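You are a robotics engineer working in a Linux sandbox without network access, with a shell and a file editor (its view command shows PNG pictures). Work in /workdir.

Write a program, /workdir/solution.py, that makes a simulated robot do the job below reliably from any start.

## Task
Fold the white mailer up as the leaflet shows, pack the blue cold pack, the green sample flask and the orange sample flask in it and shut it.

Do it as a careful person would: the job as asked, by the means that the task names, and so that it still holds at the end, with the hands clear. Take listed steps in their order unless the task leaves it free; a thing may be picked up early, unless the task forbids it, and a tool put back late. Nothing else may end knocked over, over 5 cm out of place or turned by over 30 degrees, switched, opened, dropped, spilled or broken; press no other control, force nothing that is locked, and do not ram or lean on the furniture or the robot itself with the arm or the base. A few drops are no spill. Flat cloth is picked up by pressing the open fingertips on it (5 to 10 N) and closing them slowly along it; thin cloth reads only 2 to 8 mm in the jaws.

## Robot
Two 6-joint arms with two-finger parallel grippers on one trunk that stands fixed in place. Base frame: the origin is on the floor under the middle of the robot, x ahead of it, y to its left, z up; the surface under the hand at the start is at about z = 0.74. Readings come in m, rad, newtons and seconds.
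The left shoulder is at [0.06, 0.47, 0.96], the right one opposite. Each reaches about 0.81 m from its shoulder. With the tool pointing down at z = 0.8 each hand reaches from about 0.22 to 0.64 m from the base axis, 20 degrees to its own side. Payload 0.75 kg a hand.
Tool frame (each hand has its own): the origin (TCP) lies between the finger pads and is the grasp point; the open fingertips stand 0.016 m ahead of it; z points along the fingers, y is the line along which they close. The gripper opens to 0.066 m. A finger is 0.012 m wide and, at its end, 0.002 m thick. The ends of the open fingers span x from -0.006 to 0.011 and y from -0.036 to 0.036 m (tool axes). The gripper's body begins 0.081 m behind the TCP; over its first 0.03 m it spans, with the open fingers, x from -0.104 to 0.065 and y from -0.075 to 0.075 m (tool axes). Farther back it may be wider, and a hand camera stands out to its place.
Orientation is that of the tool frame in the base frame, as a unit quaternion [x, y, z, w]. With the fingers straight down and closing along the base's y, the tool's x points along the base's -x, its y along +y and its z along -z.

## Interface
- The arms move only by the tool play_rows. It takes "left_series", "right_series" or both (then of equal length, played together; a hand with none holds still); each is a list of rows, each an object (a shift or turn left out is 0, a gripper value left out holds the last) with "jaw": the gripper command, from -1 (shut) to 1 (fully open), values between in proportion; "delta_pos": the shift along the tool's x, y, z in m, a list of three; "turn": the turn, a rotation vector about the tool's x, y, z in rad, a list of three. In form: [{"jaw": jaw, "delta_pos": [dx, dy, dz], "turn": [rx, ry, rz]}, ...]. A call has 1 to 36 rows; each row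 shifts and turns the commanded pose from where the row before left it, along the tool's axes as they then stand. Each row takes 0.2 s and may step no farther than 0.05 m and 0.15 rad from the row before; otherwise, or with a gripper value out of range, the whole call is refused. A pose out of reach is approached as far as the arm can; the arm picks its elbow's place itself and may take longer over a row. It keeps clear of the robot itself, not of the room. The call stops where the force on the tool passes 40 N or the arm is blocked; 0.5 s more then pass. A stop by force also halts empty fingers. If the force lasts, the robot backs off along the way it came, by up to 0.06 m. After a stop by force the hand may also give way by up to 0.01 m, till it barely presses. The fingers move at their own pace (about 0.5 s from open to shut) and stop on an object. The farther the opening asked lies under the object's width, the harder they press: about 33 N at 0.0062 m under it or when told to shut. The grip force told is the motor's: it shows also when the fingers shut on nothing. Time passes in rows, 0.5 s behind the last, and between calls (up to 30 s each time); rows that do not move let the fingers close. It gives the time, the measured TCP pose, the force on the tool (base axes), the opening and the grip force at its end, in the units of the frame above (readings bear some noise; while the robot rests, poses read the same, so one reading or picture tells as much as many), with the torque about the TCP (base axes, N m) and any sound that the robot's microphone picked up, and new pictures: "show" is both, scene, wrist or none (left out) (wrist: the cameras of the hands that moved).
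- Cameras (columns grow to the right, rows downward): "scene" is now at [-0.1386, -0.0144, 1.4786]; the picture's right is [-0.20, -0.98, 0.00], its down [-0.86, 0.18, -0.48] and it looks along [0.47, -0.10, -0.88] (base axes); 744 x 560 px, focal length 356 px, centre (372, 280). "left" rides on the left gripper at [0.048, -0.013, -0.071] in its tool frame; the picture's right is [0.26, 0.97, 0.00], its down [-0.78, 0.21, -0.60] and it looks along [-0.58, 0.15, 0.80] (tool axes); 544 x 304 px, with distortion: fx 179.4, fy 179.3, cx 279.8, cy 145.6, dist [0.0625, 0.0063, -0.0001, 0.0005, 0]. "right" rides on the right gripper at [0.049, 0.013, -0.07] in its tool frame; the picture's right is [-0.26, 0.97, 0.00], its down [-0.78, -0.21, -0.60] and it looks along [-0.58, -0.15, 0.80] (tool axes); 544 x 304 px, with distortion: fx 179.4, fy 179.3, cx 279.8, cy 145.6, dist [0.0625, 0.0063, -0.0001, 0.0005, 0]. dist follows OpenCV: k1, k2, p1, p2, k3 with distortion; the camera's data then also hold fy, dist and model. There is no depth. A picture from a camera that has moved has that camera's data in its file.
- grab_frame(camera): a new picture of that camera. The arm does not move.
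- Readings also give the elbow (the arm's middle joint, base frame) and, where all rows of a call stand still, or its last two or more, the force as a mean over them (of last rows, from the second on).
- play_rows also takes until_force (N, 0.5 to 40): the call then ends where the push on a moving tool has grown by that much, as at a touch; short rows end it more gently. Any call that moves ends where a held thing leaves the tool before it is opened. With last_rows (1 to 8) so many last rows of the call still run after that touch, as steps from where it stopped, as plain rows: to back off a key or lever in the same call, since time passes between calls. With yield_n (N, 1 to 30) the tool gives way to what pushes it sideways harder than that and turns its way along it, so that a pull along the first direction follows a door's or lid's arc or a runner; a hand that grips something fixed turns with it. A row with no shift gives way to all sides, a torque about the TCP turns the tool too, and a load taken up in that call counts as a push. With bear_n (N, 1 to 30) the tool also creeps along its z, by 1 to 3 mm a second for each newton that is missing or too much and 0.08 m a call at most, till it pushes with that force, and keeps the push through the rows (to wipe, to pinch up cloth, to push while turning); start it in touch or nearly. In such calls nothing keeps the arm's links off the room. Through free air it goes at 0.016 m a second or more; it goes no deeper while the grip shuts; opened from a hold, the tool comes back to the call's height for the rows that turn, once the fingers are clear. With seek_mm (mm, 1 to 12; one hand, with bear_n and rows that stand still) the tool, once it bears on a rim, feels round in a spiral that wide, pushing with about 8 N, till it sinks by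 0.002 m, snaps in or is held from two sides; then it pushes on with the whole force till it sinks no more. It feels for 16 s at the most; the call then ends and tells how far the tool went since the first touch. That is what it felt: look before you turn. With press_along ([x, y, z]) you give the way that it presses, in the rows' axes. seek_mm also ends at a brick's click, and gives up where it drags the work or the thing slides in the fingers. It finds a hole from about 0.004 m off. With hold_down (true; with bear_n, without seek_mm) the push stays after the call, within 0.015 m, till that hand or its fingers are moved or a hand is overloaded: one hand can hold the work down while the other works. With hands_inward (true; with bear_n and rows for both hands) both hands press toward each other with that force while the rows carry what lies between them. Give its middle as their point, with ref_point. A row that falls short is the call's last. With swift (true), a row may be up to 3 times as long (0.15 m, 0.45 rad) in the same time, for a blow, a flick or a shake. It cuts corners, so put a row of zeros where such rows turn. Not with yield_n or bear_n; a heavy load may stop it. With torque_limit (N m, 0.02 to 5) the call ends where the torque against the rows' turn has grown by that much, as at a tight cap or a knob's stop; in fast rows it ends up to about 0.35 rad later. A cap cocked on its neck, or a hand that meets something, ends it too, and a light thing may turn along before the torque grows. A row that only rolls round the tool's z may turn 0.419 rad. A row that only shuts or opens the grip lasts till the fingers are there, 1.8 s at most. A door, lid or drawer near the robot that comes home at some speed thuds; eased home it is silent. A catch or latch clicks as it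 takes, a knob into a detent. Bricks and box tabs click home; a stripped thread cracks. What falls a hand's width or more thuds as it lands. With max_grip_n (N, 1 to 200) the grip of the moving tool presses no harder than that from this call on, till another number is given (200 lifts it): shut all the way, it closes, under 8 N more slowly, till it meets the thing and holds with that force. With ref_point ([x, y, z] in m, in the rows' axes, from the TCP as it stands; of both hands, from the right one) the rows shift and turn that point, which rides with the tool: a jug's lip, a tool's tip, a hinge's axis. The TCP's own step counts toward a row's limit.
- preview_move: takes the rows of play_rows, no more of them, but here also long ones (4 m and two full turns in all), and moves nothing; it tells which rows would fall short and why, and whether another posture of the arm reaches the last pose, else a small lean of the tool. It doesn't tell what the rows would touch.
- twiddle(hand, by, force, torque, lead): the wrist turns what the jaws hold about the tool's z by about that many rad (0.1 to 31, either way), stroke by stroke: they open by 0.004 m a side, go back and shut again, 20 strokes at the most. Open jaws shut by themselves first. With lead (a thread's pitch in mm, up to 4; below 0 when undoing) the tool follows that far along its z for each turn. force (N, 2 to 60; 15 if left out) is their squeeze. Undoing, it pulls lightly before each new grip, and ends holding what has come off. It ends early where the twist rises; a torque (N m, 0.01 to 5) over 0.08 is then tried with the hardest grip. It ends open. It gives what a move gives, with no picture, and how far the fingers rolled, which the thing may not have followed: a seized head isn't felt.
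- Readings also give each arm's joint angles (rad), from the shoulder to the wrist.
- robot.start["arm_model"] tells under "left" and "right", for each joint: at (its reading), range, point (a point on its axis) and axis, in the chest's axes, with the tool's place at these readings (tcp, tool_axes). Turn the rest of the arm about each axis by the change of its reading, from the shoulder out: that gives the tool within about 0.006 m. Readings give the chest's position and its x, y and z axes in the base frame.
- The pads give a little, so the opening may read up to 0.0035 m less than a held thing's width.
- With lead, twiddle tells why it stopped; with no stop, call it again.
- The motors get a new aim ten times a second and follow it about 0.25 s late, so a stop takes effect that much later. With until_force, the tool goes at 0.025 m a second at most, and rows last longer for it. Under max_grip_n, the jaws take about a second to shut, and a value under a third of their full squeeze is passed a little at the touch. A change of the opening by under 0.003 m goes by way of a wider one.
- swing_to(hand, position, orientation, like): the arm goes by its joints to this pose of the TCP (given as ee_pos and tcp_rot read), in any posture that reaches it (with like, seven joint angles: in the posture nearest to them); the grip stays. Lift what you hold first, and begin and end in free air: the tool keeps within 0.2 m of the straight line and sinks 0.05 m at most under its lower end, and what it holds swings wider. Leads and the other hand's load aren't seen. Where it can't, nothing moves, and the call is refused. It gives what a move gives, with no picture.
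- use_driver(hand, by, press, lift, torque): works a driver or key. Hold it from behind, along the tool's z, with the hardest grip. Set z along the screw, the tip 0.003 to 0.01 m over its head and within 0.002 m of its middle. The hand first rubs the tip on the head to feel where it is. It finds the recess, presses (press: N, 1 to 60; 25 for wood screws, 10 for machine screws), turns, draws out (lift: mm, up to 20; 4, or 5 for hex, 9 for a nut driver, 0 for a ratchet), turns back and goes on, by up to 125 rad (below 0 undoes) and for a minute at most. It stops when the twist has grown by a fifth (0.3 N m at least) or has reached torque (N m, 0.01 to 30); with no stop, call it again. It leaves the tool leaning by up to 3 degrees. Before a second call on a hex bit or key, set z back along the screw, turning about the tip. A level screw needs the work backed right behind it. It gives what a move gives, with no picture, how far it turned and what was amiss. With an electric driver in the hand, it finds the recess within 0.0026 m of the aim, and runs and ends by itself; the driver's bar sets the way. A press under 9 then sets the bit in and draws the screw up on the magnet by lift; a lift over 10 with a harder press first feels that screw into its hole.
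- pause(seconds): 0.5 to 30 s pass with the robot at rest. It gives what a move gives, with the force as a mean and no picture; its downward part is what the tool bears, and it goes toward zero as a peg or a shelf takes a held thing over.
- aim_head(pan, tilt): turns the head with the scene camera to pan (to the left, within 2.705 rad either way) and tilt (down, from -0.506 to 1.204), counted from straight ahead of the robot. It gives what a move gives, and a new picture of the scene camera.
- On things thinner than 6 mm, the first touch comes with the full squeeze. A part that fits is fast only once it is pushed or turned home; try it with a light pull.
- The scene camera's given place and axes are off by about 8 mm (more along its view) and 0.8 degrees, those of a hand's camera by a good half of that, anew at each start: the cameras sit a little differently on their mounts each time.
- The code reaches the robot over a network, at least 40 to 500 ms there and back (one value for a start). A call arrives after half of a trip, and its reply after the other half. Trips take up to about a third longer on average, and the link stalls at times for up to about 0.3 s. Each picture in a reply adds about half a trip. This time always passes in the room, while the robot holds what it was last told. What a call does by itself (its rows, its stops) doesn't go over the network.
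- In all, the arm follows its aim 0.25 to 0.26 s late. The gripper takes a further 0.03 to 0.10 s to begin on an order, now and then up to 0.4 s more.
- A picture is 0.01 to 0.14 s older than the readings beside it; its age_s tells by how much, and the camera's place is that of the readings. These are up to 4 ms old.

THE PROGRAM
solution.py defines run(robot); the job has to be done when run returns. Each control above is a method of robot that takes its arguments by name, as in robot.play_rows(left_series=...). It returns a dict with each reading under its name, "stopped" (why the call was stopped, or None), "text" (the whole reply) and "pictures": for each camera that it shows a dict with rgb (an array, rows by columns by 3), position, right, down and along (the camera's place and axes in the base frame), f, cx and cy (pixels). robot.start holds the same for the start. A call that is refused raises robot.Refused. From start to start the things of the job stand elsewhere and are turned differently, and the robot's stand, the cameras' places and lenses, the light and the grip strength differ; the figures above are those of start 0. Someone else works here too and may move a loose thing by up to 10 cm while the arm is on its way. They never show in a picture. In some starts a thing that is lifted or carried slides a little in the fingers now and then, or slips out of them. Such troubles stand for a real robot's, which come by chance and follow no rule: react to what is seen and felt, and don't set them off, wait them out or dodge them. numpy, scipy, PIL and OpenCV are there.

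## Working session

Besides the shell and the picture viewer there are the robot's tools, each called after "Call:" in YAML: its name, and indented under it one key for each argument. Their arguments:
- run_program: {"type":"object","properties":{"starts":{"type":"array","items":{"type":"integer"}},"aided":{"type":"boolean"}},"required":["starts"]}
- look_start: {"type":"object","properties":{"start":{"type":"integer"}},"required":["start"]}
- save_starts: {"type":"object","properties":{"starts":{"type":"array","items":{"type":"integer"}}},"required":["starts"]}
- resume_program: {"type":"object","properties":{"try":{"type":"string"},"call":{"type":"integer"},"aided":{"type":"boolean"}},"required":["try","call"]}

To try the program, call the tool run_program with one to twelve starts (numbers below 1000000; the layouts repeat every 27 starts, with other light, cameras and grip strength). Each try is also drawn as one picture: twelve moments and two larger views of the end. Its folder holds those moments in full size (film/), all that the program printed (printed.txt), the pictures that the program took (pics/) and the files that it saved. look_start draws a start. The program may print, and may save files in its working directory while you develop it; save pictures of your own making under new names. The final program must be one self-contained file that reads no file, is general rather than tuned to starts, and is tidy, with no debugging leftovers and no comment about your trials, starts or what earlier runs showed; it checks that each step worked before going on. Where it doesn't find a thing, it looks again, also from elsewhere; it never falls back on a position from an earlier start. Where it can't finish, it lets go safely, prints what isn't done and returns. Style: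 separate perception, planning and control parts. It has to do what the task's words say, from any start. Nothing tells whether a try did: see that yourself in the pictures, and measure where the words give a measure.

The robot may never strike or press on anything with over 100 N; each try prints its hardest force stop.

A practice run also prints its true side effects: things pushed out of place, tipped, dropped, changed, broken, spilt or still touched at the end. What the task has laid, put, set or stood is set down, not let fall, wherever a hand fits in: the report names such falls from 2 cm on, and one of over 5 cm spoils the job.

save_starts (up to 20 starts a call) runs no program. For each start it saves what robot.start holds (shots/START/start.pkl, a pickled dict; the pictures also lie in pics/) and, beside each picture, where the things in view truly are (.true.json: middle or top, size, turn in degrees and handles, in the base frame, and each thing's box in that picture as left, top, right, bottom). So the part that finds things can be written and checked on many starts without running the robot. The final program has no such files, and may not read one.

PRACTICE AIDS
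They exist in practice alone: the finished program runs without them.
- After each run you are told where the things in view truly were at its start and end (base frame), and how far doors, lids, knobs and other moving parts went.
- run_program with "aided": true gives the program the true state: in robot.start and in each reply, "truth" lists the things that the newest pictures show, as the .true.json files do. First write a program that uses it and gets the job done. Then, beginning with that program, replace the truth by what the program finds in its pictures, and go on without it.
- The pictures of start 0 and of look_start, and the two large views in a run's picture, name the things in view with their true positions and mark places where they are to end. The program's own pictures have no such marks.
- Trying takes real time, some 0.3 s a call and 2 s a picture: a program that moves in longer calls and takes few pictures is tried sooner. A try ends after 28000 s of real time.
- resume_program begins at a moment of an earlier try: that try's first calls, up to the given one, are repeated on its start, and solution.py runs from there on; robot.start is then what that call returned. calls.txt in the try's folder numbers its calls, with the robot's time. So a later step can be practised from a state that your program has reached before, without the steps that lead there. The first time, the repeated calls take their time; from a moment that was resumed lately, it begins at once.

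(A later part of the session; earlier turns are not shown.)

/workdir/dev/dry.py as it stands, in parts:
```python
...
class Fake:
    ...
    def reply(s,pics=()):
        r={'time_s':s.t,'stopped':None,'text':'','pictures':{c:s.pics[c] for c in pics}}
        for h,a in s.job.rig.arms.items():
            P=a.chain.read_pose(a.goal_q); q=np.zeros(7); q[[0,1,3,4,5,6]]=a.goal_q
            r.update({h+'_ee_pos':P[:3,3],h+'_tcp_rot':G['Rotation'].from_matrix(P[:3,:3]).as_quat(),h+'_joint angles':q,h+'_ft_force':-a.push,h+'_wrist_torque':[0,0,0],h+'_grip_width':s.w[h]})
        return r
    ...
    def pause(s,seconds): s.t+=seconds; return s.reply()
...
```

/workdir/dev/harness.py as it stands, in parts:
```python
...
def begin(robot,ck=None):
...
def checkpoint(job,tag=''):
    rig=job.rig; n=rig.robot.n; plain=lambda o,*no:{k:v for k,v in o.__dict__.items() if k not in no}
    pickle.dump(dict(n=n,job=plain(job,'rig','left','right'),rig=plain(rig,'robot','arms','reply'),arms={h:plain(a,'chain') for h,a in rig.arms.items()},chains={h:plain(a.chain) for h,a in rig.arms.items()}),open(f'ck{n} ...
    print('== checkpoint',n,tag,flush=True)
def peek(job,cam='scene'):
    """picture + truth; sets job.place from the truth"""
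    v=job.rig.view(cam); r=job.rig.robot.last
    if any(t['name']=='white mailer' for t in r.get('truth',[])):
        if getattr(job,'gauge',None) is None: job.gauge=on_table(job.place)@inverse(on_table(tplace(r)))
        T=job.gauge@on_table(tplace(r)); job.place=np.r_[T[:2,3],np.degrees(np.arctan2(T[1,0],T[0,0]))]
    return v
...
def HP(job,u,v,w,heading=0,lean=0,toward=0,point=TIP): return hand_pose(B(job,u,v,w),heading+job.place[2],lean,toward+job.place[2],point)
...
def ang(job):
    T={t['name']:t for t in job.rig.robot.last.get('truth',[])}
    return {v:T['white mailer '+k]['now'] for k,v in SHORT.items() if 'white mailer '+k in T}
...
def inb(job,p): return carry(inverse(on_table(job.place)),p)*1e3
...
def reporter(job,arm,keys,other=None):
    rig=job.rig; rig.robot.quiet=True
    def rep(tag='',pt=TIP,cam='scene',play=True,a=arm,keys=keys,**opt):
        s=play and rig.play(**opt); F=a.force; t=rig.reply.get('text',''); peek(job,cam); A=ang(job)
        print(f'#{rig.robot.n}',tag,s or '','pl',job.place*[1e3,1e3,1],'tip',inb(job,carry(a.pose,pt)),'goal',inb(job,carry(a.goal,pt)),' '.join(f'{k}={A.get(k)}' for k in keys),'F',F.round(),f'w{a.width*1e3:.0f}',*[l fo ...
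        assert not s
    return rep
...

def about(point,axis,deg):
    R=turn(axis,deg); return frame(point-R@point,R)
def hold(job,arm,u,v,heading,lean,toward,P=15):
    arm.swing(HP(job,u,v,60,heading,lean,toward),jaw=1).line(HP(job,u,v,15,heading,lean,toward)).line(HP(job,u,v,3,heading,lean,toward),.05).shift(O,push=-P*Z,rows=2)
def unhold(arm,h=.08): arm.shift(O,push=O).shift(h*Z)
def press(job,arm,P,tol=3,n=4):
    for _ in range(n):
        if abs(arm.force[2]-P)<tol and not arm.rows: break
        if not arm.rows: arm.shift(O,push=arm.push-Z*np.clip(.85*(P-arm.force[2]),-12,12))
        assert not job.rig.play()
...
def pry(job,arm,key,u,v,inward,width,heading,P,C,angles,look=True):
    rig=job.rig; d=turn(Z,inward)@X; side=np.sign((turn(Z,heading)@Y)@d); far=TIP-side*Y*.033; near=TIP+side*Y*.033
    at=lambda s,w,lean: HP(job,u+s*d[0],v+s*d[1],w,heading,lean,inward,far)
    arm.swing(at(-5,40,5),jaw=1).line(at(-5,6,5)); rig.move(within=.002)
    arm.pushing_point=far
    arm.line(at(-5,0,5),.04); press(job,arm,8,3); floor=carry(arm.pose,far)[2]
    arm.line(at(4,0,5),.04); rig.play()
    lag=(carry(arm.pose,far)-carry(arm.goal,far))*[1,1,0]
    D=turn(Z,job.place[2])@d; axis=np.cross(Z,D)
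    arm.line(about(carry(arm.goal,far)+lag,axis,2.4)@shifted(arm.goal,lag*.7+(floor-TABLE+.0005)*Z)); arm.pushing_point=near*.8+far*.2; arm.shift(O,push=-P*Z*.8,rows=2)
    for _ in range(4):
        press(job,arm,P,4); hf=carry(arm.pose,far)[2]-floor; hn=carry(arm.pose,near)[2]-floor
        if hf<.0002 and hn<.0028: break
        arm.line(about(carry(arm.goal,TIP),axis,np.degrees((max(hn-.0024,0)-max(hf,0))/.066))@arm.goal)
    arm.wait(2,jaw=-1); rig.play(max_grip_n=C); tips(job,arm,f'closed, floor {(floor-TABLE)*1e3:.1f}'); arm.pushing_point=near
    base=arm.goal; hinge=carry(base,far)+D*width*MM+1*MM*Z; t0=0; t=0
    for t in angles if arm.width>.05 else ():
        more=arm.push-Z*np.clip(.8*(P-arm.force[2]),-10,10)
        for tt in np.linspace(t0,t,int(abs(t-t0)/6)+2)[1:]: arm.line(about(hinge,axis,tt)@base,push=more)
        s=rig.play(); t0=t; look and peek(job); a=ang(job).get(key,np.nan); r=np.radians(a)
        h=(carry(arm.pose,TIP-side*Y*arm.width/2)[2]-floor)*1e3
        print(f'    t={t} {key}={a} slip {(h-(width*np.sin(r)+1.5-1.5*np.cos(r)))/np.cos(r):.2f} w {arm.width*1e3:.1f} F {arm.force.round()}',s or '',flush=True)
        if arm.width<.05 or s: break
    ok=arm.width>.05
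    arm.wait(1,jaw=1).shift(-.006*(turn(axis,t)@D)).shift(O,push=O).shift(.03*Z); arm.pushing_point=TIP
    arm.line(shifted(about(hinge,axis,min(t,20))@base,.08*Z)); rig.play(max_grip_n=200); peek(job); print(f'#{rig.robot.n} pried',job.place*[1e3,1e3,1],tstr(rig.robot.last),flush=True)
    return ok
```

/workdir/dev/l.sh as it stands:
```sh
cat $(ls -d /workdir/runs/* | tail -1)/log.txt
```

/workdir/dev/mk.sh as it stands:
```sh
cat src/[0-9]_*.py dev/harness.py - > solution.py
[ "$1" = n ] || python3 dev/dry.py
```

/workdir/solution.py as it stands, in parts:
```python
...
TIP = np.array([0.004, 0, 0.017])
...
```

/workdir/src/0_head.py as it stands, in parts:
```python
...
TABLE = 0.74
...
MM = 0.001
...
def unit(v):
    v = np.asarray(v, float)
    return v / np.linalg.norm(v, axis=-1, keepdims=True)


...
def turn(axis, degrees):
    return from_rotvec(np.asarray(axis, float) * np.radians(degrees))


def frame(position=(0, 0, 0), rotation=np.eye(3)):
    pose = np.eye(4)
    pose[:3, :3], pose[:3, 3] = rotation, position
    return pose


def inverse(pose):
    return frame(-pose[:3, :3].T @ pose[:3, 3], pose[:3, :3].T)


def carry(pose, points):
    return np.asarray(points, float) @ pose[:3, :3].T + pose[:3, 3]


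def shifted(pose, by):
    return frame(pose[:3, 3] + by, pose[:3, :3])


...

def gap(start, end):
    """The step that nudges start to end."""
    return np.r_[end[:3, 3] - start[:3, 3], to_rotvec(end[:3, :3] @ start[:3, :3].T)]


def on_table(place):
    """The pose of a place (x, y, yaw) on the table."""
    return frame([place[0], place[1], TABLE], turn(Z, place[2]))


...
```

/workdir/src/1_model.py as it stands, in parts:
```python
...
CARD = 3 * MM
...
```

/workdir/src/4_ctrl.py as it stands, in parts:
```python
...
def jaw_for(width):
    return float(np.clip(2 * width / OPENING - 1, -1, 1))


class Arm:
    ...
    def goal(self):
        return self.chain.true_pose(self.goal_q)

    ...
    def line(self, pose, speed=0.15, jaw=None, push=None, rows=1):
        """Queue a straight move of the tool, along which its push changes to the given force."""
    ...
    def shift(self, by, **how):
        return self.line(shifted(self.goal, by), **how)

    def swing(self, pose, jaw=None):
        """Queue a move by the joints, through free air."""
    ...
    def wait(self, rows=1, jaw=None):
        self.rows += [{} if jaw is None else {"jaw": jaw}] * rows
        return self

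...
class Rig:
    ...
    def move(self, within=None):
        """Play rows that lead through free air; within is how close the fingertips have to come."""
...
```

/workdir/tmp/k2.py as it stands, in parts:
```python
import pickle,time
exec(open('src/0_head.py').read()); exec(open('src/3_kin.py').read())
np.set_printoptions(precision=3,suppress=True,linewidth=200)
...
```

View /workdir/tmp/lay0.png

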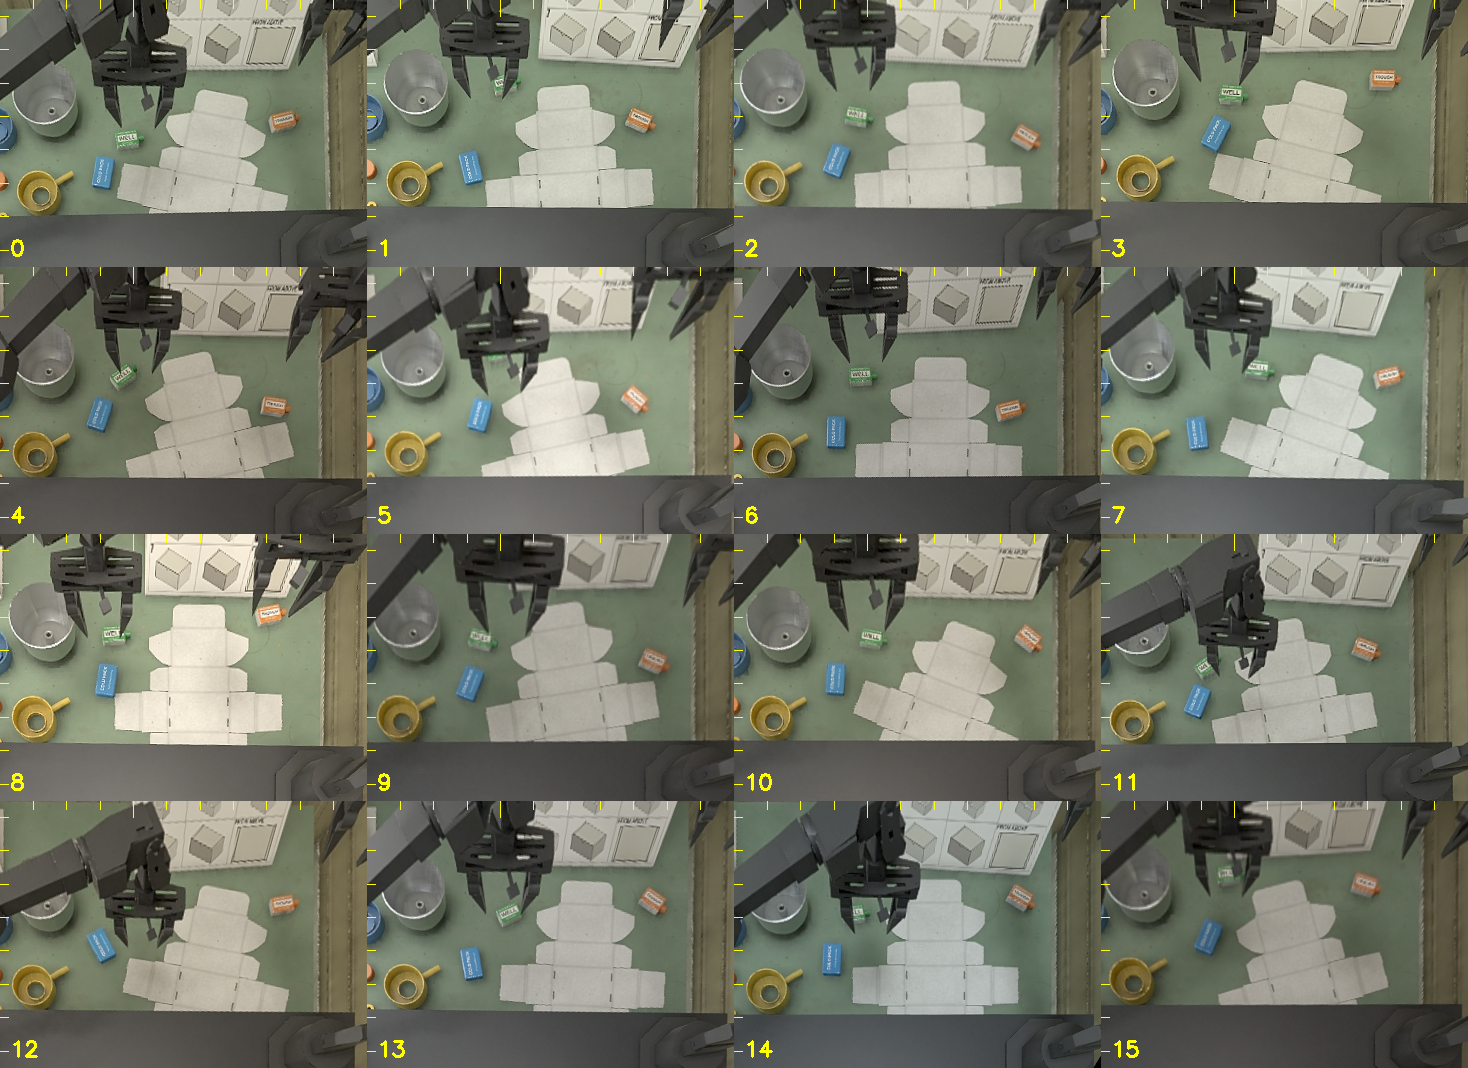

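```bash
cd /workdir; for d in runs/03[0-9]*; do echo $d; sed -n '/^def run/,$p' $d/solution.py | grep -n "pry(" | cut -c1-170; done; grep -l "Rw=17" runs/*/log.txt; cat $(grep -l "Rw=1[78]" runs/03*/log.txt | tail -1) | cut -c1-200
```

```text
runs/030_start13
runs/031_start13
runs/032_start13
5:    pry(job,R,rep,202,-146.5,90,64.5,0)
runs/033_start13
5:    pry(job,R,rep,131,-115,180,72,90,C=10)
runs/034_start13
runs/035_start13
5:    pry(job,R,rep,131,-115,180,72,90,C=10)
runs/036_start13
5:    pry(job,R,rep,131,-115,180,72,90,C=10)
runs/037_start13
5:    pry(job,R,rep,131,-115,180,72,90,C=10)
runs/038_start13
5:    pry(job,R,rep,131,-115,180,72,90,C=16,P=24,to=45,steps=(2,5,9,14,20,30,45))
runs/039_start13
5:    pry(job,L,rep,5,248.5,-90,73.5,0,C=16,P=24,to=50,steps=(4,8,12,18,30,50))
6:    pry(job,R,rep,316.5,0,180,67.5,90,C=16,P=24,to=58,steps=(4,8,12,18,30,58))
runs/032_start13/log.txt
#42 up  pl [ 260.6 -238.2   -5.6] tip [325.3  30.9  58.5] goal [327.7  30.9  66. ] B=-0.0 lid=0.0 Rw=None F [ 2. -0. -6.] w0
#45 touch  pl [ 260.7 -238.4   -5.5] tip [ 201.6 -152.1   -0.3] goal [ 201.6 -142.7   -0. ] B=-0.0 lid=0.0 Rw=0.0 F [-10.  -7.   8.] w66
#47 pressed  pl [ 260.7 -238.4   -5.5] tip [ 202.8 -151.3   -0.3] goal [ 202.  -142.5    0. ] B=-0.0 lid=0.0 Rw=0.1 F [-2. -4. 21.] w65
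#49 closed  pl [ 260.4 -238.4   -5.5] tip [ 203.2 -150.2   -0.4] goal [ 202.3 -142.4    0. ] B=-0.0 lid=0.0 Rw=0.1 F [ 1. -2. 19.] w63
#51 pry 14  pl [ 262.  -235.2   -5.8] tip [ 202.1 -150.5   15.3] goal [ 201.8 -143.    16.2] B=-0.0 lid=-0.0 Rw=13.6 F [-8. -8. 21.] w63
#53 pry 29  pl [ 265.2 -228.4   -7.6] tip [ 202.9 -145.    30.1] goal [ 203.8 -138.    31.5] B=-0.0 lid=0.0 Rw=26.5 F [-8. -9. 23.] w63
#55 pry 44  pl [ 267.7 -223.3   -8.9] tip [ 203.6 -136.7   43.2] goal [ 204.7 -129.4   44.8] B=-0.1 lid=0.0 Rw=39.5 F [ -6. -12.  29.] w63
#57 pry 58  pl [ 267.7 -223.3   -8.9] tip [ 203.6 -125.5   54.4] goal [ 203.9 -117.    55.4] B=-0.1 lid=0.0 Rw=52.9 F [ -7. -15.  35.] w63
#59 back stopped in row 4 (right hand): the held thing left the tool; the commanded pose is now the measured one pl [ 263.4 -225.4  -10.1] tip [ 201.6 -118.6   35.4] goal [ 201.6 -118.6   35.4] B=-0.0
```

```bash
cd /workdir; cat >> src/1_model.py <<'E'


def mirrored(corners):
    return corners + [(u, -v) for u, v in corners[::-1]]


def lay_out_panels():
    """Each panel's parent, its outline in the flat blank, and the way it extends from its crease.

    An outline begins and ends on the panel's crease. Parents come before their children.
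    """
    panels = {"floor": (None, mirrored([(-59, 93), (59, 93)]), None),
              "front": ("floor", mirrored([(-59, 90), (-134, 90)]), -X),
              "back": ("floor", mirrored([(59, 90), (134, 90)]), X),
              "lid": ("back", mirrored([(134, 82), (249, 82)]), X),
              "flap": ("lid", mirrored([(249, 77.5), (299, 76.5), (308, 74), (314, 68), (316.5, 58)]), X)}
    ear = [(62, 90), (62, 141), (66, 144.5), (117, 144.5), (131, 121), (131, 90)]
    wing = [(136, 82), (138, 97), (143, 110), (150, 121), (160, 132), (172, 141), (185, 146.5), (220, 146.5), (241, 82)]
    for side, sign in SIDES.items():
        for name, parent, outline in (
                ("front ear", "front", [(-u, v) for u, v in ear]), ("back ear", "back", ear), ("wing", "lid", wing),
                ("outer", "floor", [(-60, 93), (-60, 168), (60, 168), (60, 93)]),
                ("top", side + " outer", [(-56.5, 168), (-56, 175), (56, 175), (56.5, 168)]),
                ("inner", side + " top", [(-56, 175), (-53, 248.5), (53, 248.5), (56, 175)])):
            panels[f"{side} {name}"] = (parent, [(u, sign * v) for u, v in outline], sign * Y)
    return {name: (parent, np.array(outline) * MM, way) for name, (parent, outline, way) in panels.items()}


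SIDES = {"left": 1, "right": -1}
PANELS = lay_out_panels()


class Mailer:
    """The mailer's state: its place (x, y, yaw) on the table and how far each crease is folded."""

    def __init__(self, place, folds=()):
        self.place = np.array(place, float)
        self.folds = {**dict.fromkeys(list(PANELS)[1:], 0.0), **dict(folds)}

    def with_folds(self, folds):
        return Mailer(self.place, {**self.folds, **folds})

    def pose(self, panel="floor"):
        """The pose that carries a panel's points from the flat blank to where they are."""
        parent, outline, way = PANELS[panel]
        if parent is None:
            return on_table(self.place)
        return self.pose(parent) @ about([*outline[0], CARD / 2], np.cross(way, Z), self.folds[panel])

    def point(self, u, v, w=0, panel="floor"):
        """Where a point of a panel is, given in mm in the flat blank."""
        return carry(self.pose(panel), np.array([u, v, w]) * MM)

    def distance(self, panel, points):
        """About how far points are from a panel; negative inside it."""
        local = carry(inverse(self.pose(panel)), points)
        outline = PANELS[panel][1]
        along = unit(np.roll(outline, -1, 0) - outline)
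        normals = along[:, ::-1] * [1, -1]
        normals *= np.sign(((outline - outline.mean(0)) * normals).sum(1))[:, None]
        beside = (local[:, :2] @ normals.T - (outline * normals).sum(1)).max(1)
        above = abs(local[:, 2] - CARD / 2) - CARD / 2
        return np.hypot(np.maximum(beside, 0), np.maximum(above, 0)) + np.minimum(np.maximum(beside, above), 0)
E
python3 - <<'E'
import re
s=open('src/0_head.py').read()
s=s.replace('''def gap(start, end):''','''def about(point, axis, degrees):
    """The motion that turns about an axis through a point."""
    rotation = turn(axis, degrees)
    return frame(point - rotation @ point, rotation)


def gap(start, end):''')
open('src/0_head.py','w').write(s)
s=open('dev/harness.py').read()
s=s.replace('''def about(point,axis,deg):
    R=turn(axis,deg); return frame(point-R@point,R)
''','')
s+='''
LONG={'F':'front','B':'back','LFe':'left front ear','RFe':'right front ear','LBe':'left back ear','RBe':'right back ear','Lo':'left outer','Lt':'left top','Li':'left inner','Ro':'right outer','Rt':'right top','Ri':'right inner','lid':'lid','Lw':'left wing','Rw':'right wing','flap':'flap'}
def M(job,**f):
    """mailer model from the last truth"""
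    job.folds={**getattr(job,'folds',{}),**ang(job)}
    return Mailer(job.place,{LONG[k]:v for k,v in {**job.folds,**f}.items()})
def _box(x,y,d,st=6):
    g=[np.linspace(a,b,int((b-a)/st)+2) for a,b in (x,y,d)]; P=np.stack(np.meshgrid(*g,indexing='ij'),-1).reshape(-1,3)
    P=P[((P==P.min(0))|(P==P.max(0))).any(1)]; return np.c_[P[:,:2],17-P[:,2]]*MM
def _finger():
    P=[]
    for d in np.arange(0,90,3.):
        h=min(5+22*d/67,27); c=4*max(0,1-d/67); t=min(2.4+25.6*d/62,28)
        P.append(_box((c-h,c+h),(0,t),(d,d+.01),4))
    return np.vstack(P)
_F=_finger(); _BODY={'rail':_box((-23,23),(-75,75),(89,117)),'cube':_box((40,63),(-25,25),(87,107)),'mount':_box((-120,-23),(-25,25),(107,152)),'wrist':_box((-32,32),(-32,32),(117,240),8)}
def cloud(pose,width):
    f=_F+Y*max(width,0)/2
    return {k:carry(pose,p) for k,p in {'f+':f,'f-':f*[1,-1,1],**_BODY}.items()}
def clear(m,pose,width,lim=6,tag=None):
    out=[]
    for part,p in cloud(pose,width).items():
        h=(p[:,2].min()-TABLE)*1e3
        if h<(lim if part[0]=='f' else 25): out.append(f'{part}/table {h:.0f}')
        pl=np.maximum(p[:,0]-.167,p[:,2]-.83).min()*1e3
        if pl<15: out.append(f'{part}/PLATE {pl:.0f}')
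        if p[:,1].min()<-.57: out.append(f'{part}/WALL {p[:,1].min():.3f}')
        for name in PANELS:
            d=m.distance(name,p).min()*1e3
            if d<lim: out.append(f'{part}/{name} {d:.0f}')
    if tag is not None: print('   clear',tag,'; '.join(out))
    return out
def on_panel(m,panel,u,v,w,z,y,point=TIP):
    """tool pose with its point at (u,v,w) of a panel, tool z and y given in the panel's flat axes"""
    z=unit(z); y=unit(np.array(y)-z*np.dot(y,z)); Rm=np.stack([np.cross(y,z),y,z],1)
    return m.pose(panel)@frame(np.array([u,v,w])*MM-Rm@point,Rm)
'''
open('dev/harness.py','w').write(s)
E
sed -n '/^def pry/,/return ok/p' runs/032_start13/solution.py | head -30; cat runs/014_start13/calls.txt | tail -3
```

```text
def pry(job,arm,rep,u,v,inward,width,heading,to=58,P=15,C=8,steps=4):
    """inward: bearing (blank frame) from the edge to the hinge"""
    d=turn(Z,inward)@X; side=np.sign((turn(Z,heading)@Y)@d); far=TIP-side*Y*.033; near=TIP+side*Y*.034
    at=lambda s,w,lean: HP(job,u+s*d[0],v+s*d[1],w,heading,lean,inward,far)
    arm.swing(at(-8,50,8),jaw=1).line(at(-8,10,8)); job.rig.move()
    arm.pushing_point=far
    arm.line(at(-8,0,8),.04).shift(O,push=-2*Z).line(at(4,0,8),.04); rep('touch',far)
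    arm.line(at(4,0,2.6)); arm.pushing_point=near*.85+far*.15; arm.shift(O,push=-P*Z,rows=2); rep('pressed',far)
    arm.wait(2,jaw=-1); rep('closed',far,max_grip_n=C)
    arm.pushing_point=near
    base=arm.goal; D=turn(Z,job.place[2])@d; hinge=carry(base,far)+D*width*MM+1.5*MM*Z; axis=np.cross(Z,D)
    for t in np.linspace(0,to,steps+1)[1:]:
        for tt in np.linspace(t-to/steps,t,4)[1:]: arm.line(about(hinge,axis,tt)@base)
        rep(f'pry {t:.0f}',far)
    for tt in np.linspace(to,22,6)[1:]: arm.line(about(hinge,axis,tt)@base)
    arm.wait(2,jaw=1); rep('back',far,max_grip_n=200)
    arm.shift(O,push=O).shift(-.008*D+.004*Z).shift(.05*Z); arm.pushing_point=TIP; rep('off',far)
def run(robot):
    job=begin(robot,'/workdir/runs/018_start13/ck40.pkl'); rig=job.rig; L,R=job.left,job.right
    rep=reporter(job,R,('B','lid','Rw'))
    L.shift(O,push=O).shift(.08*Z); R.shift(.06*Z); rep('up')
    pry(job,R,rep,202,-146.5,90,64.5,0)
    checkpoint(job)
89 140.8 s play_rows
90 141.7 s play_rows
91 143.7 s play_rows
```

```bash
cd /workdir; sh dev/mk.sh <<'E'
def run(robot):
    job=begin(robot,'/workdir/runs/014_start13/ck25.pkl'); rig=job.rig; L,R=job.left,job.right
    rep=reporter(job,R,('B','lid','Rw','Lo')); peek(job)
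    for _ in range(2):
        if pry(job,R,'Rw',202,-146.5,90,64.5,0,20,8,(14,32,50)): break
    else: return
    checkpoint(job)
    hold(job,L,-10,60,-90,38,-90); press(job,L,18); rep('held',a=L)
    m=M(job); low=TIP-Y*.02
    R.swing(HP(job,202,-165,50,0,45,90,low),jaw=jaw_for(.04)).line(HP(job,202,-160,4,0,45,90,low)); rig.move(within=.002)
    R.line(HP(job,202,-132,4,0,45,90,low),.06); rep('under',low)
    grip=lambda b,tw=0: on_panel(M(job,B=b,lid=0,Rw=48),'right wing',202,-112,1.5,(-np.sin(tw),np.cos(tw),0),Z)
    R.line(grip(0),.06,jaw=jaw_for(.012)); rep('up'); R.wait(2,jaw=-1); rep('shut')
    for b0,b in ((0,15),(15,35),(35,55)):
        for t in np.linspace(b0,b,5)[1:]: R.line(grip(t))
        rep(b); clear(M(job,B=b,Rw=48),grip(b),.003,tag=b)
    for t in np.linspace(55,20,6)[1:]: R.line(grip(t))
    R.wait(2,jaw=jaw_for(.02)); R.shift(-.05*R.goal[:3,2]); unhold(L); rep('free')
    checkpoint(job)
    hold(job,L,5,160,90,28,-90); press(job,L,20); rep('held',a=L)
    def stick(t,back=0):
        a=np.radians(np.interp(t,(20,60,90,120,150),(-10,10,30,50,70))); r=np.interp(t,(60,120),(225,160)); v=np.interp(t,(60,120),(-55,-30))
        m=M(job,B=t,lid=0,flap=0); z=np.array([0,np.cos(a),np.sin(a)]); P=m.pose('back'); zw=P[:3,:3]@z
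        yw=-(on_table(job.place)[:3,0]); p=on_panel(m,'back',59+r,v-back,-8,z,P[:3,:3].T@yw)
        return p
    b=M(job).folds['back'] if 'DRY' not in globals() else 19
    R.swing(shifted(stick(b-3,70),.03*Z),jaw=-1).line(stick(b-3,60)).line(stick(b-3)); rep('under')
    t0=b-3
    for t in (40,60,90,110,130,145,155):
        for tt in np.linspace(t0,t,5)[1:]: R.line(stick(tt))
        t0=t; rep(t); clear(M(job,B=t-4,Rw=15),stick(t),0,tag=t)
    for t in np.linspace(155,70,10): R.line(stick(t))
    rep('rest')
    checkpoint(job)
E
grep -v "^#" tmp/dry/log.txt | cut -c1-200
```

```text
                                                    ~~~^^^^^^^^^^^^
  File "solution.py", line 788, in rep
    s=play and rig.play(**opt); F=a.force; t=rig.reply.get('text',''); peek(job,cam); A=ang(job)
               ~~~~~~~~^^^^^^^
  File "solution.py", line 612, in play
    count = max(len(arm.rows) for arm in moving)
ValueError: max() iterable argument is empty

  closed, floor 0.0 tips [202.  -79.5   3.1] [ 202.  -139.5    0.9] goal w [3.1 0.9] F [-0. -0. 19.] T [0 0 0] push [  0.   0. -19.] w60.0
    t=14 Rw=nan slip nan w 60.0 F [-0. -0. 20.] 
    t=32 Rw=nan slip nan w 60.0 F [-0. -0. 20.] 
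    t=50 Rw=nan slip nan w 60.0 F [-0. -0. 20.] 
== checkpoint 44 
```

```bash
cd /workdir; sed -i 's/s=play and rig.play(\*\*opt);/s=any(x.rows for x in rig.arms.values()) and rig.play(**opt);/' dev/harness.py; sed -n '/^def run/,$p' solution.py > tmp/r.py; sh dev/mk.sh < tmp/r.py; grep -v "^#" tmp/dry/log.txt | cut -c1-200
```

```text
dry ok, sim s 63
  closed, floor 0.0 tips [202.  -79.5   3.1] [ 202.  -139.5    0.9] goal w [3.1 0.9] F [-0. -0. 19.] T [0 0 0] push [  0.   0. -19.] w60.0
    t=14 Rw=nan slip nan w 60.0 F [-0. -0. 20.] 
    t=32 Rw=nan slip nan w 60.0 F [-0. -0. 20.] 
    t=50 Rw=nan slip nan w 60.0 F [-0. -0. 20.] 
== checkpoint 44 
   clear 15 f+/right wing 0; f-/right wing -0
   clear 35 f+/right wing -0; f-/right wing -0
   clear 55 f+/right wing -0; f-/right wing -0
== checkpoint 62 
   clear 40 f+/flap -1; f-/flap -1
   clear 60 f+/flap -1; f-/flap -1
   clear 90 f+/lid -1; f+/flap -1; f+/right wing -0; f-/lid -1; f-/flap -1
   clear 110 f+/lid -1; f+/flap 6; f-/lid -1
   clear 130 f+/lid -1; f-/lid -1
   clear 145 f+/lid -1; f-/lid -1
   clear 155 f+/lid -1; f-/lid -1
== checkpoint 83 
```

Call:
resume_program:
  try: "014_start13"
  call: 25
  aided: true

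```text
start 13: the program ran to its end; ended at 104 s after 35 calls; force stops 0; side effects: none; picture: runs/042_start13/film.png
truly, at the start (base frame, m): white mailer middle [0.295, -0.243, 0.741], turned -92.0 degrees; blue cold pack middle [0.355, 0.093, 0.748], turned 11.0 degrees; white mailer inside top [0.299, -0.243, 0.743], turned -92.0 degrees; green sample flask middle [0.508, -0.024, 0.749], turned -65.0 degrees; orange sample flask middle [0.545, -0.453, 0.749], turned -124.0 degrees; white mailer right back ear middle [0.386, -0.362, 0.741], turned to 0.0 degrees (shut 90.0, open 0.0); white mailer right lid wing middle [0.482, -0.359, 0.741], turned to 0.0 degrees (shut 90.0, open 0.0); white mailer left inner wall middle [0.303, -0.031, 0.741], turned to 0.0 degrees (shut 90.0, open 0.0); white mailer left wall top middle [0.301, -0.071, 0.741], turned to 0.0 degrees (shut 90.0, open 0.0); white mailer left outer wall middle [0.3, -0.112, 0.741], turned to -0.0 degrees (shut 90.0, open 0.0); white mailer right wall top middle [0.289, -0.414, 0.741], turned to 0.0 degrees (shut 90.0, open 0.0); white mailer right outer wall middle [0.291, -0.374, 0.741], turned to -0.0 degrees (shut 90.0, open 0.0); white mailer right inner wall middle [0.288, -0.455, 0.741], turned to 0.0 degrees (shut 90.0, open 0.0); white mailer back wall middle [0.392, -0.246, 0.741], turned to -0.0 degrees (shut 90.0, open 0.0); white mailer lid middle [0.487, -0.249, 0.741], turned to -0.0 degrees (shut 90.0, open 0.0); white mailer left front ear middle [0.204, -0.123, 0.741], turned to -0.0 degrees (shut 90.0, open 0.0)
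truly, at the end (base frame, m): white mailer middle [0.298, -0.234, 0.742], turned -94.0 degrees; blue cold pack middle [0.355, 0.093, 0.748], turned 11.0 degrees; white mailer inside top [0.302, -0.234, 0.743], turned -94.0 degrees; green sample flask middle [0.508, -0.024, 0.749], turned -65.0 degrees; orange sample flask middle [0.493, -0.461, 0.749], turned -124.0 degrees; white mailer right lid wing middle [0.482, -0.356, 0.742], turned to 0.1 degrees (shut 90.0, open 0.0); white mailer right back ear middle [0.386, -0.356, 0.742], turned to 0.3 degrees (shut 90.0, open 0.0); white mailer lid middle [0.489, -0.246, 0.742], turned to -0.0 degrees (shut 90.0, open 0.0); white mailer tuck flap middle [0.58, -0.252, 0.742], turned to 0.2 degrees (shut 90.0, open 0.0); white mailer back wall middle [0.395, -0.24, 0.742], turned to 0.0 degrees (shut 90.0, open 0.0); white mailer right outer wall middle [0.29, -0.365, 0.742], turned to 0.0 degrees (shut 90.0, open 0.0); white mailer right wall top middle [0.287, -0.406, 0.742], turned to -0.0 degrees (shut 90.0, open 0.0); yellow cream spout middle [0.291, 0.262, 0.76], turned -55.0 degrees; white mailer left lid wing middle [0.496, -0.136, 0.742], turned to 0.1 degrees (shut 90.0, open 0.0); white mailer right inner wall middle [0.285, -0.446, 0.742], turned to -0.0 degrees (shut 90.0, open 0.0); white mailer left back ear middle [0.4, -0.124, 0.742], turned to 0.0 degrees (shut 90.0, open 0.0)
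truly, parts that move: white mailer right back ear turns from 90 (shut) to 0 (open) degrees: 0 at the start, 0 to 0.3 on the way, 0.3 at the end; white mailer right lid wing turns from 90 (shut) to 0 (open) degrees: 0 at the start, 0 to 12.4 on the way, 0.1 at the end; white mailer left inner wall turns from 90 (shut) to 0 (open) degrees: 0 at the start, 0 to 0 on the way, 0 at the end; white mailer left wall top turns from 90 (shut) to 0 (open) degrees: 0 at the start, 0 to 0 on the way, 0 at the end; white mailer left outer wall turns from 90 (shut) to 0 (open) degrees: -0 at the start, -0 to -0 on the way, -0 at the end; white mailer right wall top turns from 90 (shut) to 0 (open) degrees: 0 at the start, 0 to 0 on the way, -0 at the end; white mailer right outer wall turns from 90 (shut) to 0 (open) degrees: -0 at the start, -0 to 0.1 on the way, 0 at the end; white mailer right inner wall turns from 90 (shut) to 0 (open) degrees: 0 at the start, 0 to 0 on the way, -0 at the end
```

```bash
cd /workdir; sh dev/l.sh | cut -c1-220
```

```text
  closed, floor -0.1 tips [203.  -87.6   2.2] [ 204.7 -149.8   -0.3] goal w [ 3.8 -0.1] F [ 2.  4. 17.] T [ 32.   9. -15.] push [  0.   0. -20.] w62.2
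    t=14 Rw=12.4 slip 0.44 w 62.0 F [-8. -4. 22.] 
    t=32 Rw=0.1 slip 21.78 w 44.3 F [-3. -6. 19.] 
#44 pried [ 302.6 -236.3   -2.9] base [0.297, -0.238, 0.742] yaw -3 tilt 0 |
  closed, floor -0.3 tips [202.  -86.9   2.2] [ 203.5 -149.1   -0.3] goal w [ 3.5 -0.3] F [-1.  2. 20.] T [ 81. -14. -20.] push [  0.   0. -20.] w62.2
    t=14 Rw=12.3 slip 0.84 w 62.1 F [-8. -5. 24.] 
    t=32 Rw=0.1 slip 20.88 w 40.6 F [-2. -5. 19.] 
#60 pried [ 303.7 -232.4   -3.7] base [0.298, -0.234, 0.742] yaw -4 tilt 0 |
```

```bash
cd /workdir; python3 - <<'E'
s=open('dev/harness.py').read()
s=s.replace("""F {arm.force.round()}',s or '',flush=True)
        if arm.width<.05""","""F {arm.force.round()} hand {np.degrees(np.arcsin((arm.pose[:3,1]*-side)[2])):.1f} near {inb(job,carry(arm.pose,TIP+side*Y*arm.width/2))} pl {job.place*[1e3,1e3,1]} push {arm.push[2]:.0f} g {rig.reply[arm.hand+"_gripper_force"]}',s or '',flush=True)
        if arm.width<.05""").replace("look and peek(job); a=ang","look and peek(job,arm.hand if look=='hand' else 'scene'); a=ang")
open('dev/harness.py','w').write(s)
E
sh dev/mk.sh <<'E'
def run(robot):
    job=begin(robot,'/workdir/runs/014_start13/ck25.pkl'); rig=job.rig; L,R=job.left,job.right
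    rep=reporter(job,R,('B','lid','Rw','Lo')); peek(job)
    for P,C in ((20,8),(20,11),(28,11)):
        print(P,C)
        if pry(job,R,'Rw',202,-146.5,90,64.5,0,P,C,(8,14,18,22,26,30,36,42,50),'hand'): break
    checkpoint(job)
E
```

```text
  File "solution.py", line 876, in run
    if pry(job,R,'Rw',202,-146.5,90,64.5,0,P,C,(8,14,18,22,26,30,36,42,50),'hand'): break
       ~~~^^^^^^^^^^^^^^^^^^^^^^^^^^^^^^^^^^^^^^^^^^^^^^^^^^^^^^^^^^^^^^^^^^^^^^^^
  File "solution.py", line 829, in pry
    print(f'    t={t} {key}={a} slip {(h-(width*np.sin(r)+1.5-1.5*np.cos(r)))/np.cos(r):.2f} w {arm.width*1e3:.1f} F {arm.force.round()} hand {np.degrees(np.arcsin((arm.pose[:3,1]*-side)[2])):.1f} near {inb(job,carry(arm.pose,TIP+side*Y*arm.width/2))} pl {job.place*[1e3,1e3,1]} push {arm.push[2]:.0f} g {rig.reply[arm.hand+"_gripper_force"]}',s or '',flush=True)
                                                                                                                                                                                                                                                                                                                 ~~~~~~~~~^^^^^^^^^^^^^^^^^^^^^^^^^^^
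KeyError: 'right_gripper_force'
```

Call:
resume_program:
  try: "014_start13"
  call: 25
  aided: true

```text
start 13: the program ran to its end; ended at 90 s after 32 calls; force stops 0; side effects: none; picture: runs/043_start13/film.png
truly, at the start (base frame, m): white mailer middle [0.295, -0.243, 0.741], turned -92.0 degrees; blue cold pack middle [0.355, 0.093, 0.748], turned 11.0 degrees; white mailer inside top [0.299, -0.243, 0.743], turned -92.0 degrees; green sample flask middle [0.508, -0.024, 0.749], turned -65.0 degrees; orange sample flask middle [0.545, -0.453, 0.749], turned -124.0 degrees; white mailer right back ear middle [0.386, -0.362, 0.741], turned to 0.0 degrees (shut 90.0, open 0.0); white mailer right lid wing middle [0.482, -0.359, 0.741], turned to 0.0 degrees (shut 90.0, open 0.0); white mailer left inner wall middle [0.303, -0.031, 0.741], turned to 0.0 degrees (shut 90.0, open 0.0); white mailer left wall top middle [0.301, -0.071, 0.741], turned to 0.0 degrees (shut 90.0, open 0.0); white mailer left outer wall middle [0.3, -0.112, 0.741], turned to -0.0 degrees (shut 90.0, open 0.0); white mailer right wall top middle [0.289, -0.414, 0.741], turned to 0.0 degrees (shut 90.0, open 0.0); white mailer right outer wall middle [0.291, -0.374, 0.741], turned to -0.0 degrees (shut 90.0, open 0.0); white mailer right inner wall middle [0.288, -0.455, 0.741], turned to 0.0 degrees (shut 90.0, open 0.0); white mailer back wall middle [0.392, -0.246, 0.741], turned to -0.0 degrees (shut 90.0, open 0.0); white mailer lid middle [0.487, -0.249, 0.741], turned to -0.0 degrees (shut 90.0, open 0.0); white mailer left front ear middle [0.204, -0.123, 0.741], turned to -0.0 degrees (shut 90.0, open 0.0)
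truly, at the end (base frame, m): white mailer middle [0.299, -0.236, 0.742], turned -94.0 degrees; blue cold pack middle [0.355, 0.093, 0.748], turned 11.0 degrees; white mailer inside top [0.303, -0.236, 0.743], turned -94.0 degrees; green sample flask middle [0.508, -0.024, 0.749], turned -65.0 degrees; orange sample flask middle [0.545, -0.453, 0.749], turned -124.0 degrees; white mailer right lid wing middle [0.482, -0.358, 0.75], turned to 18.4 degrees (shut 90.0, open 0.0); white mailer lid middle [0.49, -0.249, 0.742], turned to -0.0 degrees (shut 90.0, open 0.0); white mailer right back ear middle [0.386, -0.359, 0.742], turned to 0.2 degrees (shut 90.0, open 0.0); white mailer tuck flap middle [0.581, -0.256, 0.742], turned to 0.2 degrees (shut 90.0, open 0.0); white mailer back wall middle [0.395, -0.243, 0.742], turned to -0.0 degrees (shut 90.0, open 0.0); white mailer right outer wall middle [0.29, -0.366, 0.742], turned to 0.0 degrees (shut 90.0, open 0.0); yellow cream spout middle [0.291, 0.262, 0.76], turned -55.0 degrees; white mailer right wall top middle [0.287, -0.407, 0.742], turned to -0.0 degrees (shut 90.0, open 0.0); white mailer left lid wing middle [0.498, -0.14, 0.742], turned to 0.1 degrees (shut 90.0, open 0.0); white mailer right inner wall middle [0.284, -0.447, 0.742], turned to -0.0 degrees (shut 90.0, open 0.0); white mailer left back ear middle [0.402, -0.126, 0.742], turned to -0.0 degrees (shut 90.0, open 0.0)
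truly, parts that move: white mailer right back ear turns from 90 (shut) to 0 (open) degrees: 0 at the start, 0 to 0.2 on the way, 0.2 at the end; white mailer right lid wing turns from 90 (shut) to 0 (open) degrees: 0 at the start, 0 to 45.6 on the way, 18.4 at the end; white mailer left inner wall turns from 90 (shut) to 0 (open) degrees: 0 at the start, 0 to 0 on the way, 0 at the end; white mailer left wall top turns from 90 (shut) to 0 (open) degrees: 0 at the start, 0 to 0 on the way, 0 at the end; white mailer left outer wall turns from 90 (shut) to 0 (open) degrees: -0 at the start, -0 to -0 on the way, -0 at the end; white mailer right wall top turns from 90 (shut) to 0 (open) degrees: 0 at the start, 0 to 0 on the way, -0 at the end; white mailer right outer wall turns from 90 (shut) to 0 (open) degrees: -0 at the start, -0 to -0 on the way, 0 at the end; white mailer right inner wall turns from 90 (shut) to 0 (open) degrees: 0 at the start, 0 to 0 on the way, -0 at the end
```

```bash
cd /workdir; sh dev/l.sh | cut -c1-220; ls runs/043*/pics
```

```text
20 8
  closed, floor -0.3 tips [201.5 -87.6   2.5] [ 203.  -149.9   -0.1] goal w [ 3.5 -0.3] F [ 4.  3. 17.] T [ 50.  16. -11.] push [  0.   0. -16.] w62.4
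    t=8 Rw=7.8 slip 0.03 w 62.4 F [-5. -2. 19.] hand 5.4 near [201.5 -86.    2.7] pl [ 301.1 -242.3   -2. ] push -18 g 9.3 
    t=14 Rw=12.8 slip 0.41 w 62.4 F [-8. -5. 22.] hand 10.7 near [201.9 -85.9   2.8] pl [ 301.2 -241.9   -2.1] push -19 g 7.7 
    t=18 Rw=15.9 slip 0.53 w 62.4 F [-6. -6. 20.] hand 13.8 near [201.8 -86.9   3.1] pl [ 301.6 -239.8   -2.4] push -17 g 8.5 
    t=22 Rw=19.3 slip 0.93 w 62.4 F [-7. -7. 21.] hand 17.4 near [202.1 -86.9   3.3] pl [ 302.6 -237.3   -2.9] push -17 g 8.4 
    t=26 Rw=22.7 slip 0.90 w 62.4 F [-8. -6. 22.] hand 20.9 near [201.7 -86.2   3.3] pl [ 303.5 -236.2   -3.4] push -16 g 7.8 
    t=30 Rw=26.5 slip 0.97 w 62.4 F [-8. -8. 23.] hand 24.7 near [202.4 -84.9   3.5] pl [ 304.7 -233.5   -4.4] push -15 g 8.1 
    t=36 Rw=32.1 slip 1.40 w 62.3 F [-8. -9. 22.] hand 30.3 near [202.4 -84.9   3.9] pl [ 304.7 -233.5   -4.4] push -12 g 7.5 
    t=42 Rw=37.9 slip 1.67 w 62.3 F [-8. -8. 22.] hand 36.3 near [202.3 -84.6   4.1] pl [ 304.7 -233.5   -4.4] push -11 g 7.7 
    t=50 Rw=45.6 slip 2.31 w 62.3 F [-7. -8. 21.] hand 44.0 near [202.3 -84.1   4.6] pl [ 304.7 -233.5   -4.4] push -9 g 7.0 
#57 pried [ 304.6 -234.3   -4.1] base [0.299, -0.236, 0.742] yaw -4 tilt 0 | Rw=18
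== checkpoint 57 
034_scene.json
034_scene.png
035_scene.json
035_scene.png
051_right.json
051_right.png
053_right.json
053_right.png
055_right.json
055_right.png
058_right.json
058_right.png
060_right.json
060_right.png
062_right.json
062_right.png
064_right.json
064_right.png
067_right.json
067_right.png
069_right.json
069_right.png
071_scene.json
071_scene.png
```

```bash
cd /workdir; sed -i "s/r.update({h+'_ee_pos'/r.update({h+'_gripper_force':0,h+'_ee_pos'/" dev/dry.py; python3 - <<'E'
s=open('/workdir/tmp/r.py').read()
a=s.index("    for _ in range(2):"); b=s.index("    hold(job,L,-10")
s=s[:a]+s[b:]
s=s.replace("014_start13/ck25","043_start13/ck57").replace("; peek(job)\n","\n")
s=s.replace("""    for t in np.linspace(155,70,10): R.line(stick(t))
    rep('rest')
""","""    for t in np.linspace(155,70,10): R.line(stick(t))
    rep('rest')
    for t in np.linspace(70,155,10): R.line(stick(t))
    rep('again'); rig.robot.pause(seconds=10)
    for t in np.linspace(155,70,10): R.line(stick(t))
    rep('rest after dwell'); rig.robot.pause(seconds=10); rep('later')
""")
open('/workdir/tmp/r.py','w').write(s)
E
sh dev/mk.sh < tmp/r.py
```

```text
dry ok, sim s 74
```

Call:
resume_program:
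  try: "043_start13"
  call: 57
  aided: true

```text
start 13: the program crashed; ended at 118 s after 19 calls; force stops 0; side effects: sample box left side is still touched; sample box left roll is still touched; picture: runs/044_start13/film.png
truly, at the start (base frame, m): white mailer middle [0.295, -0.243, 0.741], turned -92.0 degrees; blue cold pack middle [0.355, 0.093, 0.748], turned 11.0 degrees; white mailer inside top [0.299, -0.243, 0.743], turned -92.0 degrees; green sample flask middle [0.508, -0.024, 0.749], turned -65.0 degrees; orange sample flask middle [0.545, -0.453, 0.749], turned -124.0 degrees; white mailer right back ear middle [0.386, -0.362, 0.741], turned to 0.0 degrees (shut 90.0, open 0.0); white mailer right lid wing middle [0.482, -0.359, 0.741], turned to 0.0 degrees (shut 90.0, open 0.0); white mailer left inner wall middle [0.303, -0.031, 0.741], turned to 0.0 degrees (shut 90.0, open 0.0); white mailer left wall top middle [0.301, -0.071, 0.741], turned to 0.0 degrees (shut 90.0, open 0.0); white mailer left outer wall middle [0.3, -0.112, 0.741], turned to -0.0 degrees (shut 90.0, open 0.0); white mailer right wall top middle [0.289, -0.414, 0.741], turned to 0.0 degrees (shut 90.0, open 0.0); white mailer right outer wall middle [0.291, -0.374, 0.741], turned to -0.0 degrees (shut 90.0, open 0.0); white mailer right inner wall middle [0.288, -0.455, 0.741], turned to 0.0 degrees (shut 90.0, open 0.0); white mailer back wall middle [0.392, -0.246, 0.741], turned to -0.0 degrees (shut 90.0, open 0.0); white mailer lid middle [0.487, -0.249, 0.741], turned to -0.0 degrees (shut 90.0, open 0.0); white mailer left front ear middle [0.204, -0.123, 0.741], turned to -0.0 degrees (shut 90.0, open 0.0)
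truly, at the end (base frame, m): white mailer middle [0.302, -0.243, 0.742], turned -92.0 degrees; blue cold pack middle [0.355, 0.093, 0.748], turned 11.0 degrees; white mailer inside top [0.306, -0.243, 0.743], turned -92.0 degrees; green sample flask middle [0.508, -0.024, 0.749], turned -65.0 degrees; orange sample flask middle [0.514, -0.495, 0.749], turned -124.0 degrees; white mailer left wall top middle [0.309, -0.071, 0.741], turned to 0.9 degrees (shut 90.0, open 0.0); white mailer left inner wall middle [0.311, -0.031, 0.742], turned to 0.0 degrees (shut 90.0, open 0.0); white mailer left outer wall middle [0.308, -0.112, 0.741], turned to -0.1 degrees (shut 90.0, open 0.0); white mailer left back ear middle [0.402, -0.13, 0.742], turned to 0.0 degrees (shut 90.0, open 0.0); white mailer left front ear middle [0.212, -0.123, 0.742], turned to 0.0 degrees (shut 90.0, open 0.0); white mailer right lid wing middle [0.489, -0.36, 0.742], turned to 0.6 degrees (shut 90.0, open 0.0); white mailer right back ear middle [0.393, -0.363, 0.742], turned to 0.4 degrees (shut 90.0, open 0.0); white mailer lid middle [0.494, -0.25, 0.742], turned to -0.0 degrees (shut 90.0, open 0.0); white mailer back wall middle [0.399, -0.247, 0.742], turned to -0.1 degrees (shut 90.0, open 0.0); white mailer front wall middle [0.206, -0.239, 0.742], turned to 0.1 degrees (shut 90.0, open 0.0); white mailer left lid wing middle [0.498, -0.14, 0.742], turned to 0.2 degrees (shut 90.0, open 0.0)
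truly, parts that move: white mailer right back ear turns from 90 (shut) to 0 (open) degrees: 0 at the start, 0 to 0.5 on the way, 0.4 at the end; white mailer right lid wing turns from 90 (shut) to 0 (open) degrees: 0 at the start, 0 to 15.1 on the way, 0.6 at the end; white mailer left inner wall turns from 90 (shut) to 0 (open) degrees: 0 at the start, 0 to 0 on the way, 0 at the end; white mailer left wall top turns from 90 (shut) to 0 (open) degrees: 0 at the start, 0 to 0.9 on the way, 0.9 at the end; white mailer left outer wall turns from 90 (shut) to 0 (open) degrees: -0 at the start, -0.1 to 0.1 on the way, -0.1 at the end; white mailer right wall top turns from 90 (shut) to 0 (open) degrees: 0 at the start, 0 to 0 on the way, -0 at the end; white mailer right outer wall turns from 90 (shut) to 0 (open) degrees: -0 at the start, -0 to 0.2 on the way, 0 at the end; white mailer right inner wall turns from 90 (shut) to 0 (open) degrees: 0 at the start, 0 to 0 on the way, -0 at the end
Traceback (most recent call last):
  File "solution.py", line 893, in run
    R.swing(shifted(stick(b-3,70),.03*Z),jaw=-1).line(stick(b-3,60)).line(stick(b-3)); rep('under')
    ~~~~~~~^^^^^^^^^^^^^^^^^^^^^^^^^^^^^^^^^^^^^
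  File "solution.py", line 570, in swing
    raise Trouble(f"the {self.hand} hand cannot reach {pose[:3, 3].round(3)}")
<run_path>.Trouble: the right hand cannot reach [ 0.6 -0.4  0.8]
```

```bash
cd /workdir; sh dev/l.sh | cut -c1-220
```

```text
#59 held  pl [ 305.6 -241.2   -3.7] tip [-13.8  64.9   5.8] goal [-11.  67.   3.] B=-0.0 lid=-0.0 Rw=0.8 Lo=0.0 F [-4.  4. 19.] w66
#62 under  pl [ 307.5 -240.3   -2.6] tip [ 201.4 -147.6    3. ] goal [ 197.5 -136.9    4. ] B=-0.0 lid=0.0 Rw=0.3 Lo=0.0 F [10. -6. -6.] w40
#64 up  pl [ 308.5 -239.5   -2.1] tip [ 199.3 -104.7   22.2] goal [ 200.1 -104.8   23.8] B=-0.0 lid=0.0 Rw=0.7 Lo=0.1 F [-0.  1. -6.] w12
#66 shut  pl [ 308.5 -239.5   -2.1] tip [ 200.9 -104.4   23.6] goal [ 200.1 -104.8   23.8] B=-0.0 lid=0.0 Rw=0.7 Lo=0.1 F [-3.  0. -4.] w0
#68 15  pl [ 308.5 -239.5   -2.1] tip [ 192.2 -102.3   59.4] goal [ 191.4 -102.1   60. ] B=-0.0 lid=0.0 Rw=0.7 Lo=0.1 F [ 9. -0. -5.] w0
   clear 15 f+/right wing -0; f-/right wing -0
#70 35  pl [ 308.2 -239.7   -2.1] tip [ 164.5 -102.1  101.9] goal [ 163.8 -101.7  101.8] B=-0.0 lid=0.0 Rw=0.7 Lo=0.1 F [ 7.  0. -5.] w0
   clear 35 f+/right wing -0; f-/right wing -0
#72 55  pl [ 308.2 -239.7   -2.1] tip [ 124.5 -102.5  134. ] goal [ 122.7 -102.1  131.4] B=-0.0 lid=None Rw=0.7 Lo=0.1 F [ 6.  1. -5.] w0
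   clear 55 f+/right wing -0; f-/right wing 0
#74 free  pl [ 307.8 -240.3   -2. ] tip [ 173.8 -134.8  106.6] goal [ 173.1 -135.3  106.3] B=-0.0 lid=-0.0 Rw=0.6 Lo=-0.0 F [ 7.  0. -5.] w20
== checkpoint 74 
#76 held  pl [ 307.7 -241.3   -2.1] tip [  2.9 161.3   4.3] goal [  4.8 161.    3. ] B=-0.1 lid=-0.0 Rw=0.6 Lo=-0.1 F [-4.  3. 19.] w66
```

```bash
cd /workdir; python3 -c "
from PIL import Image
im=Image.open('tmp/blank.png'); print(im.size)"; ls runs/014_start13/*.pkl | head -20
```

```text
(1400, 850)
runs/014_start13/ck25.pkl
runs/014_start13/lag.pkl
runs/014_start13/shot002_scene.pkl
runs/014_start13/shot004_left.pkl
runs/014_start13/shot006_left.pkl
runs/014_start13/shot008_left.pkl
runs/014_start13/shot010_left.pkl
runs/014_start13/shot012_left.pkl
runs/014_start13/shot015_right.pkl
runs/014_start13/shot017_right.pkl
runs/014_start13/shot019_right.pkl
runs/014_start13/shot021_right.pkl
runs/014_start13/shot023_right.pkl
runs/014_start13/shot025_scene.pkl
```

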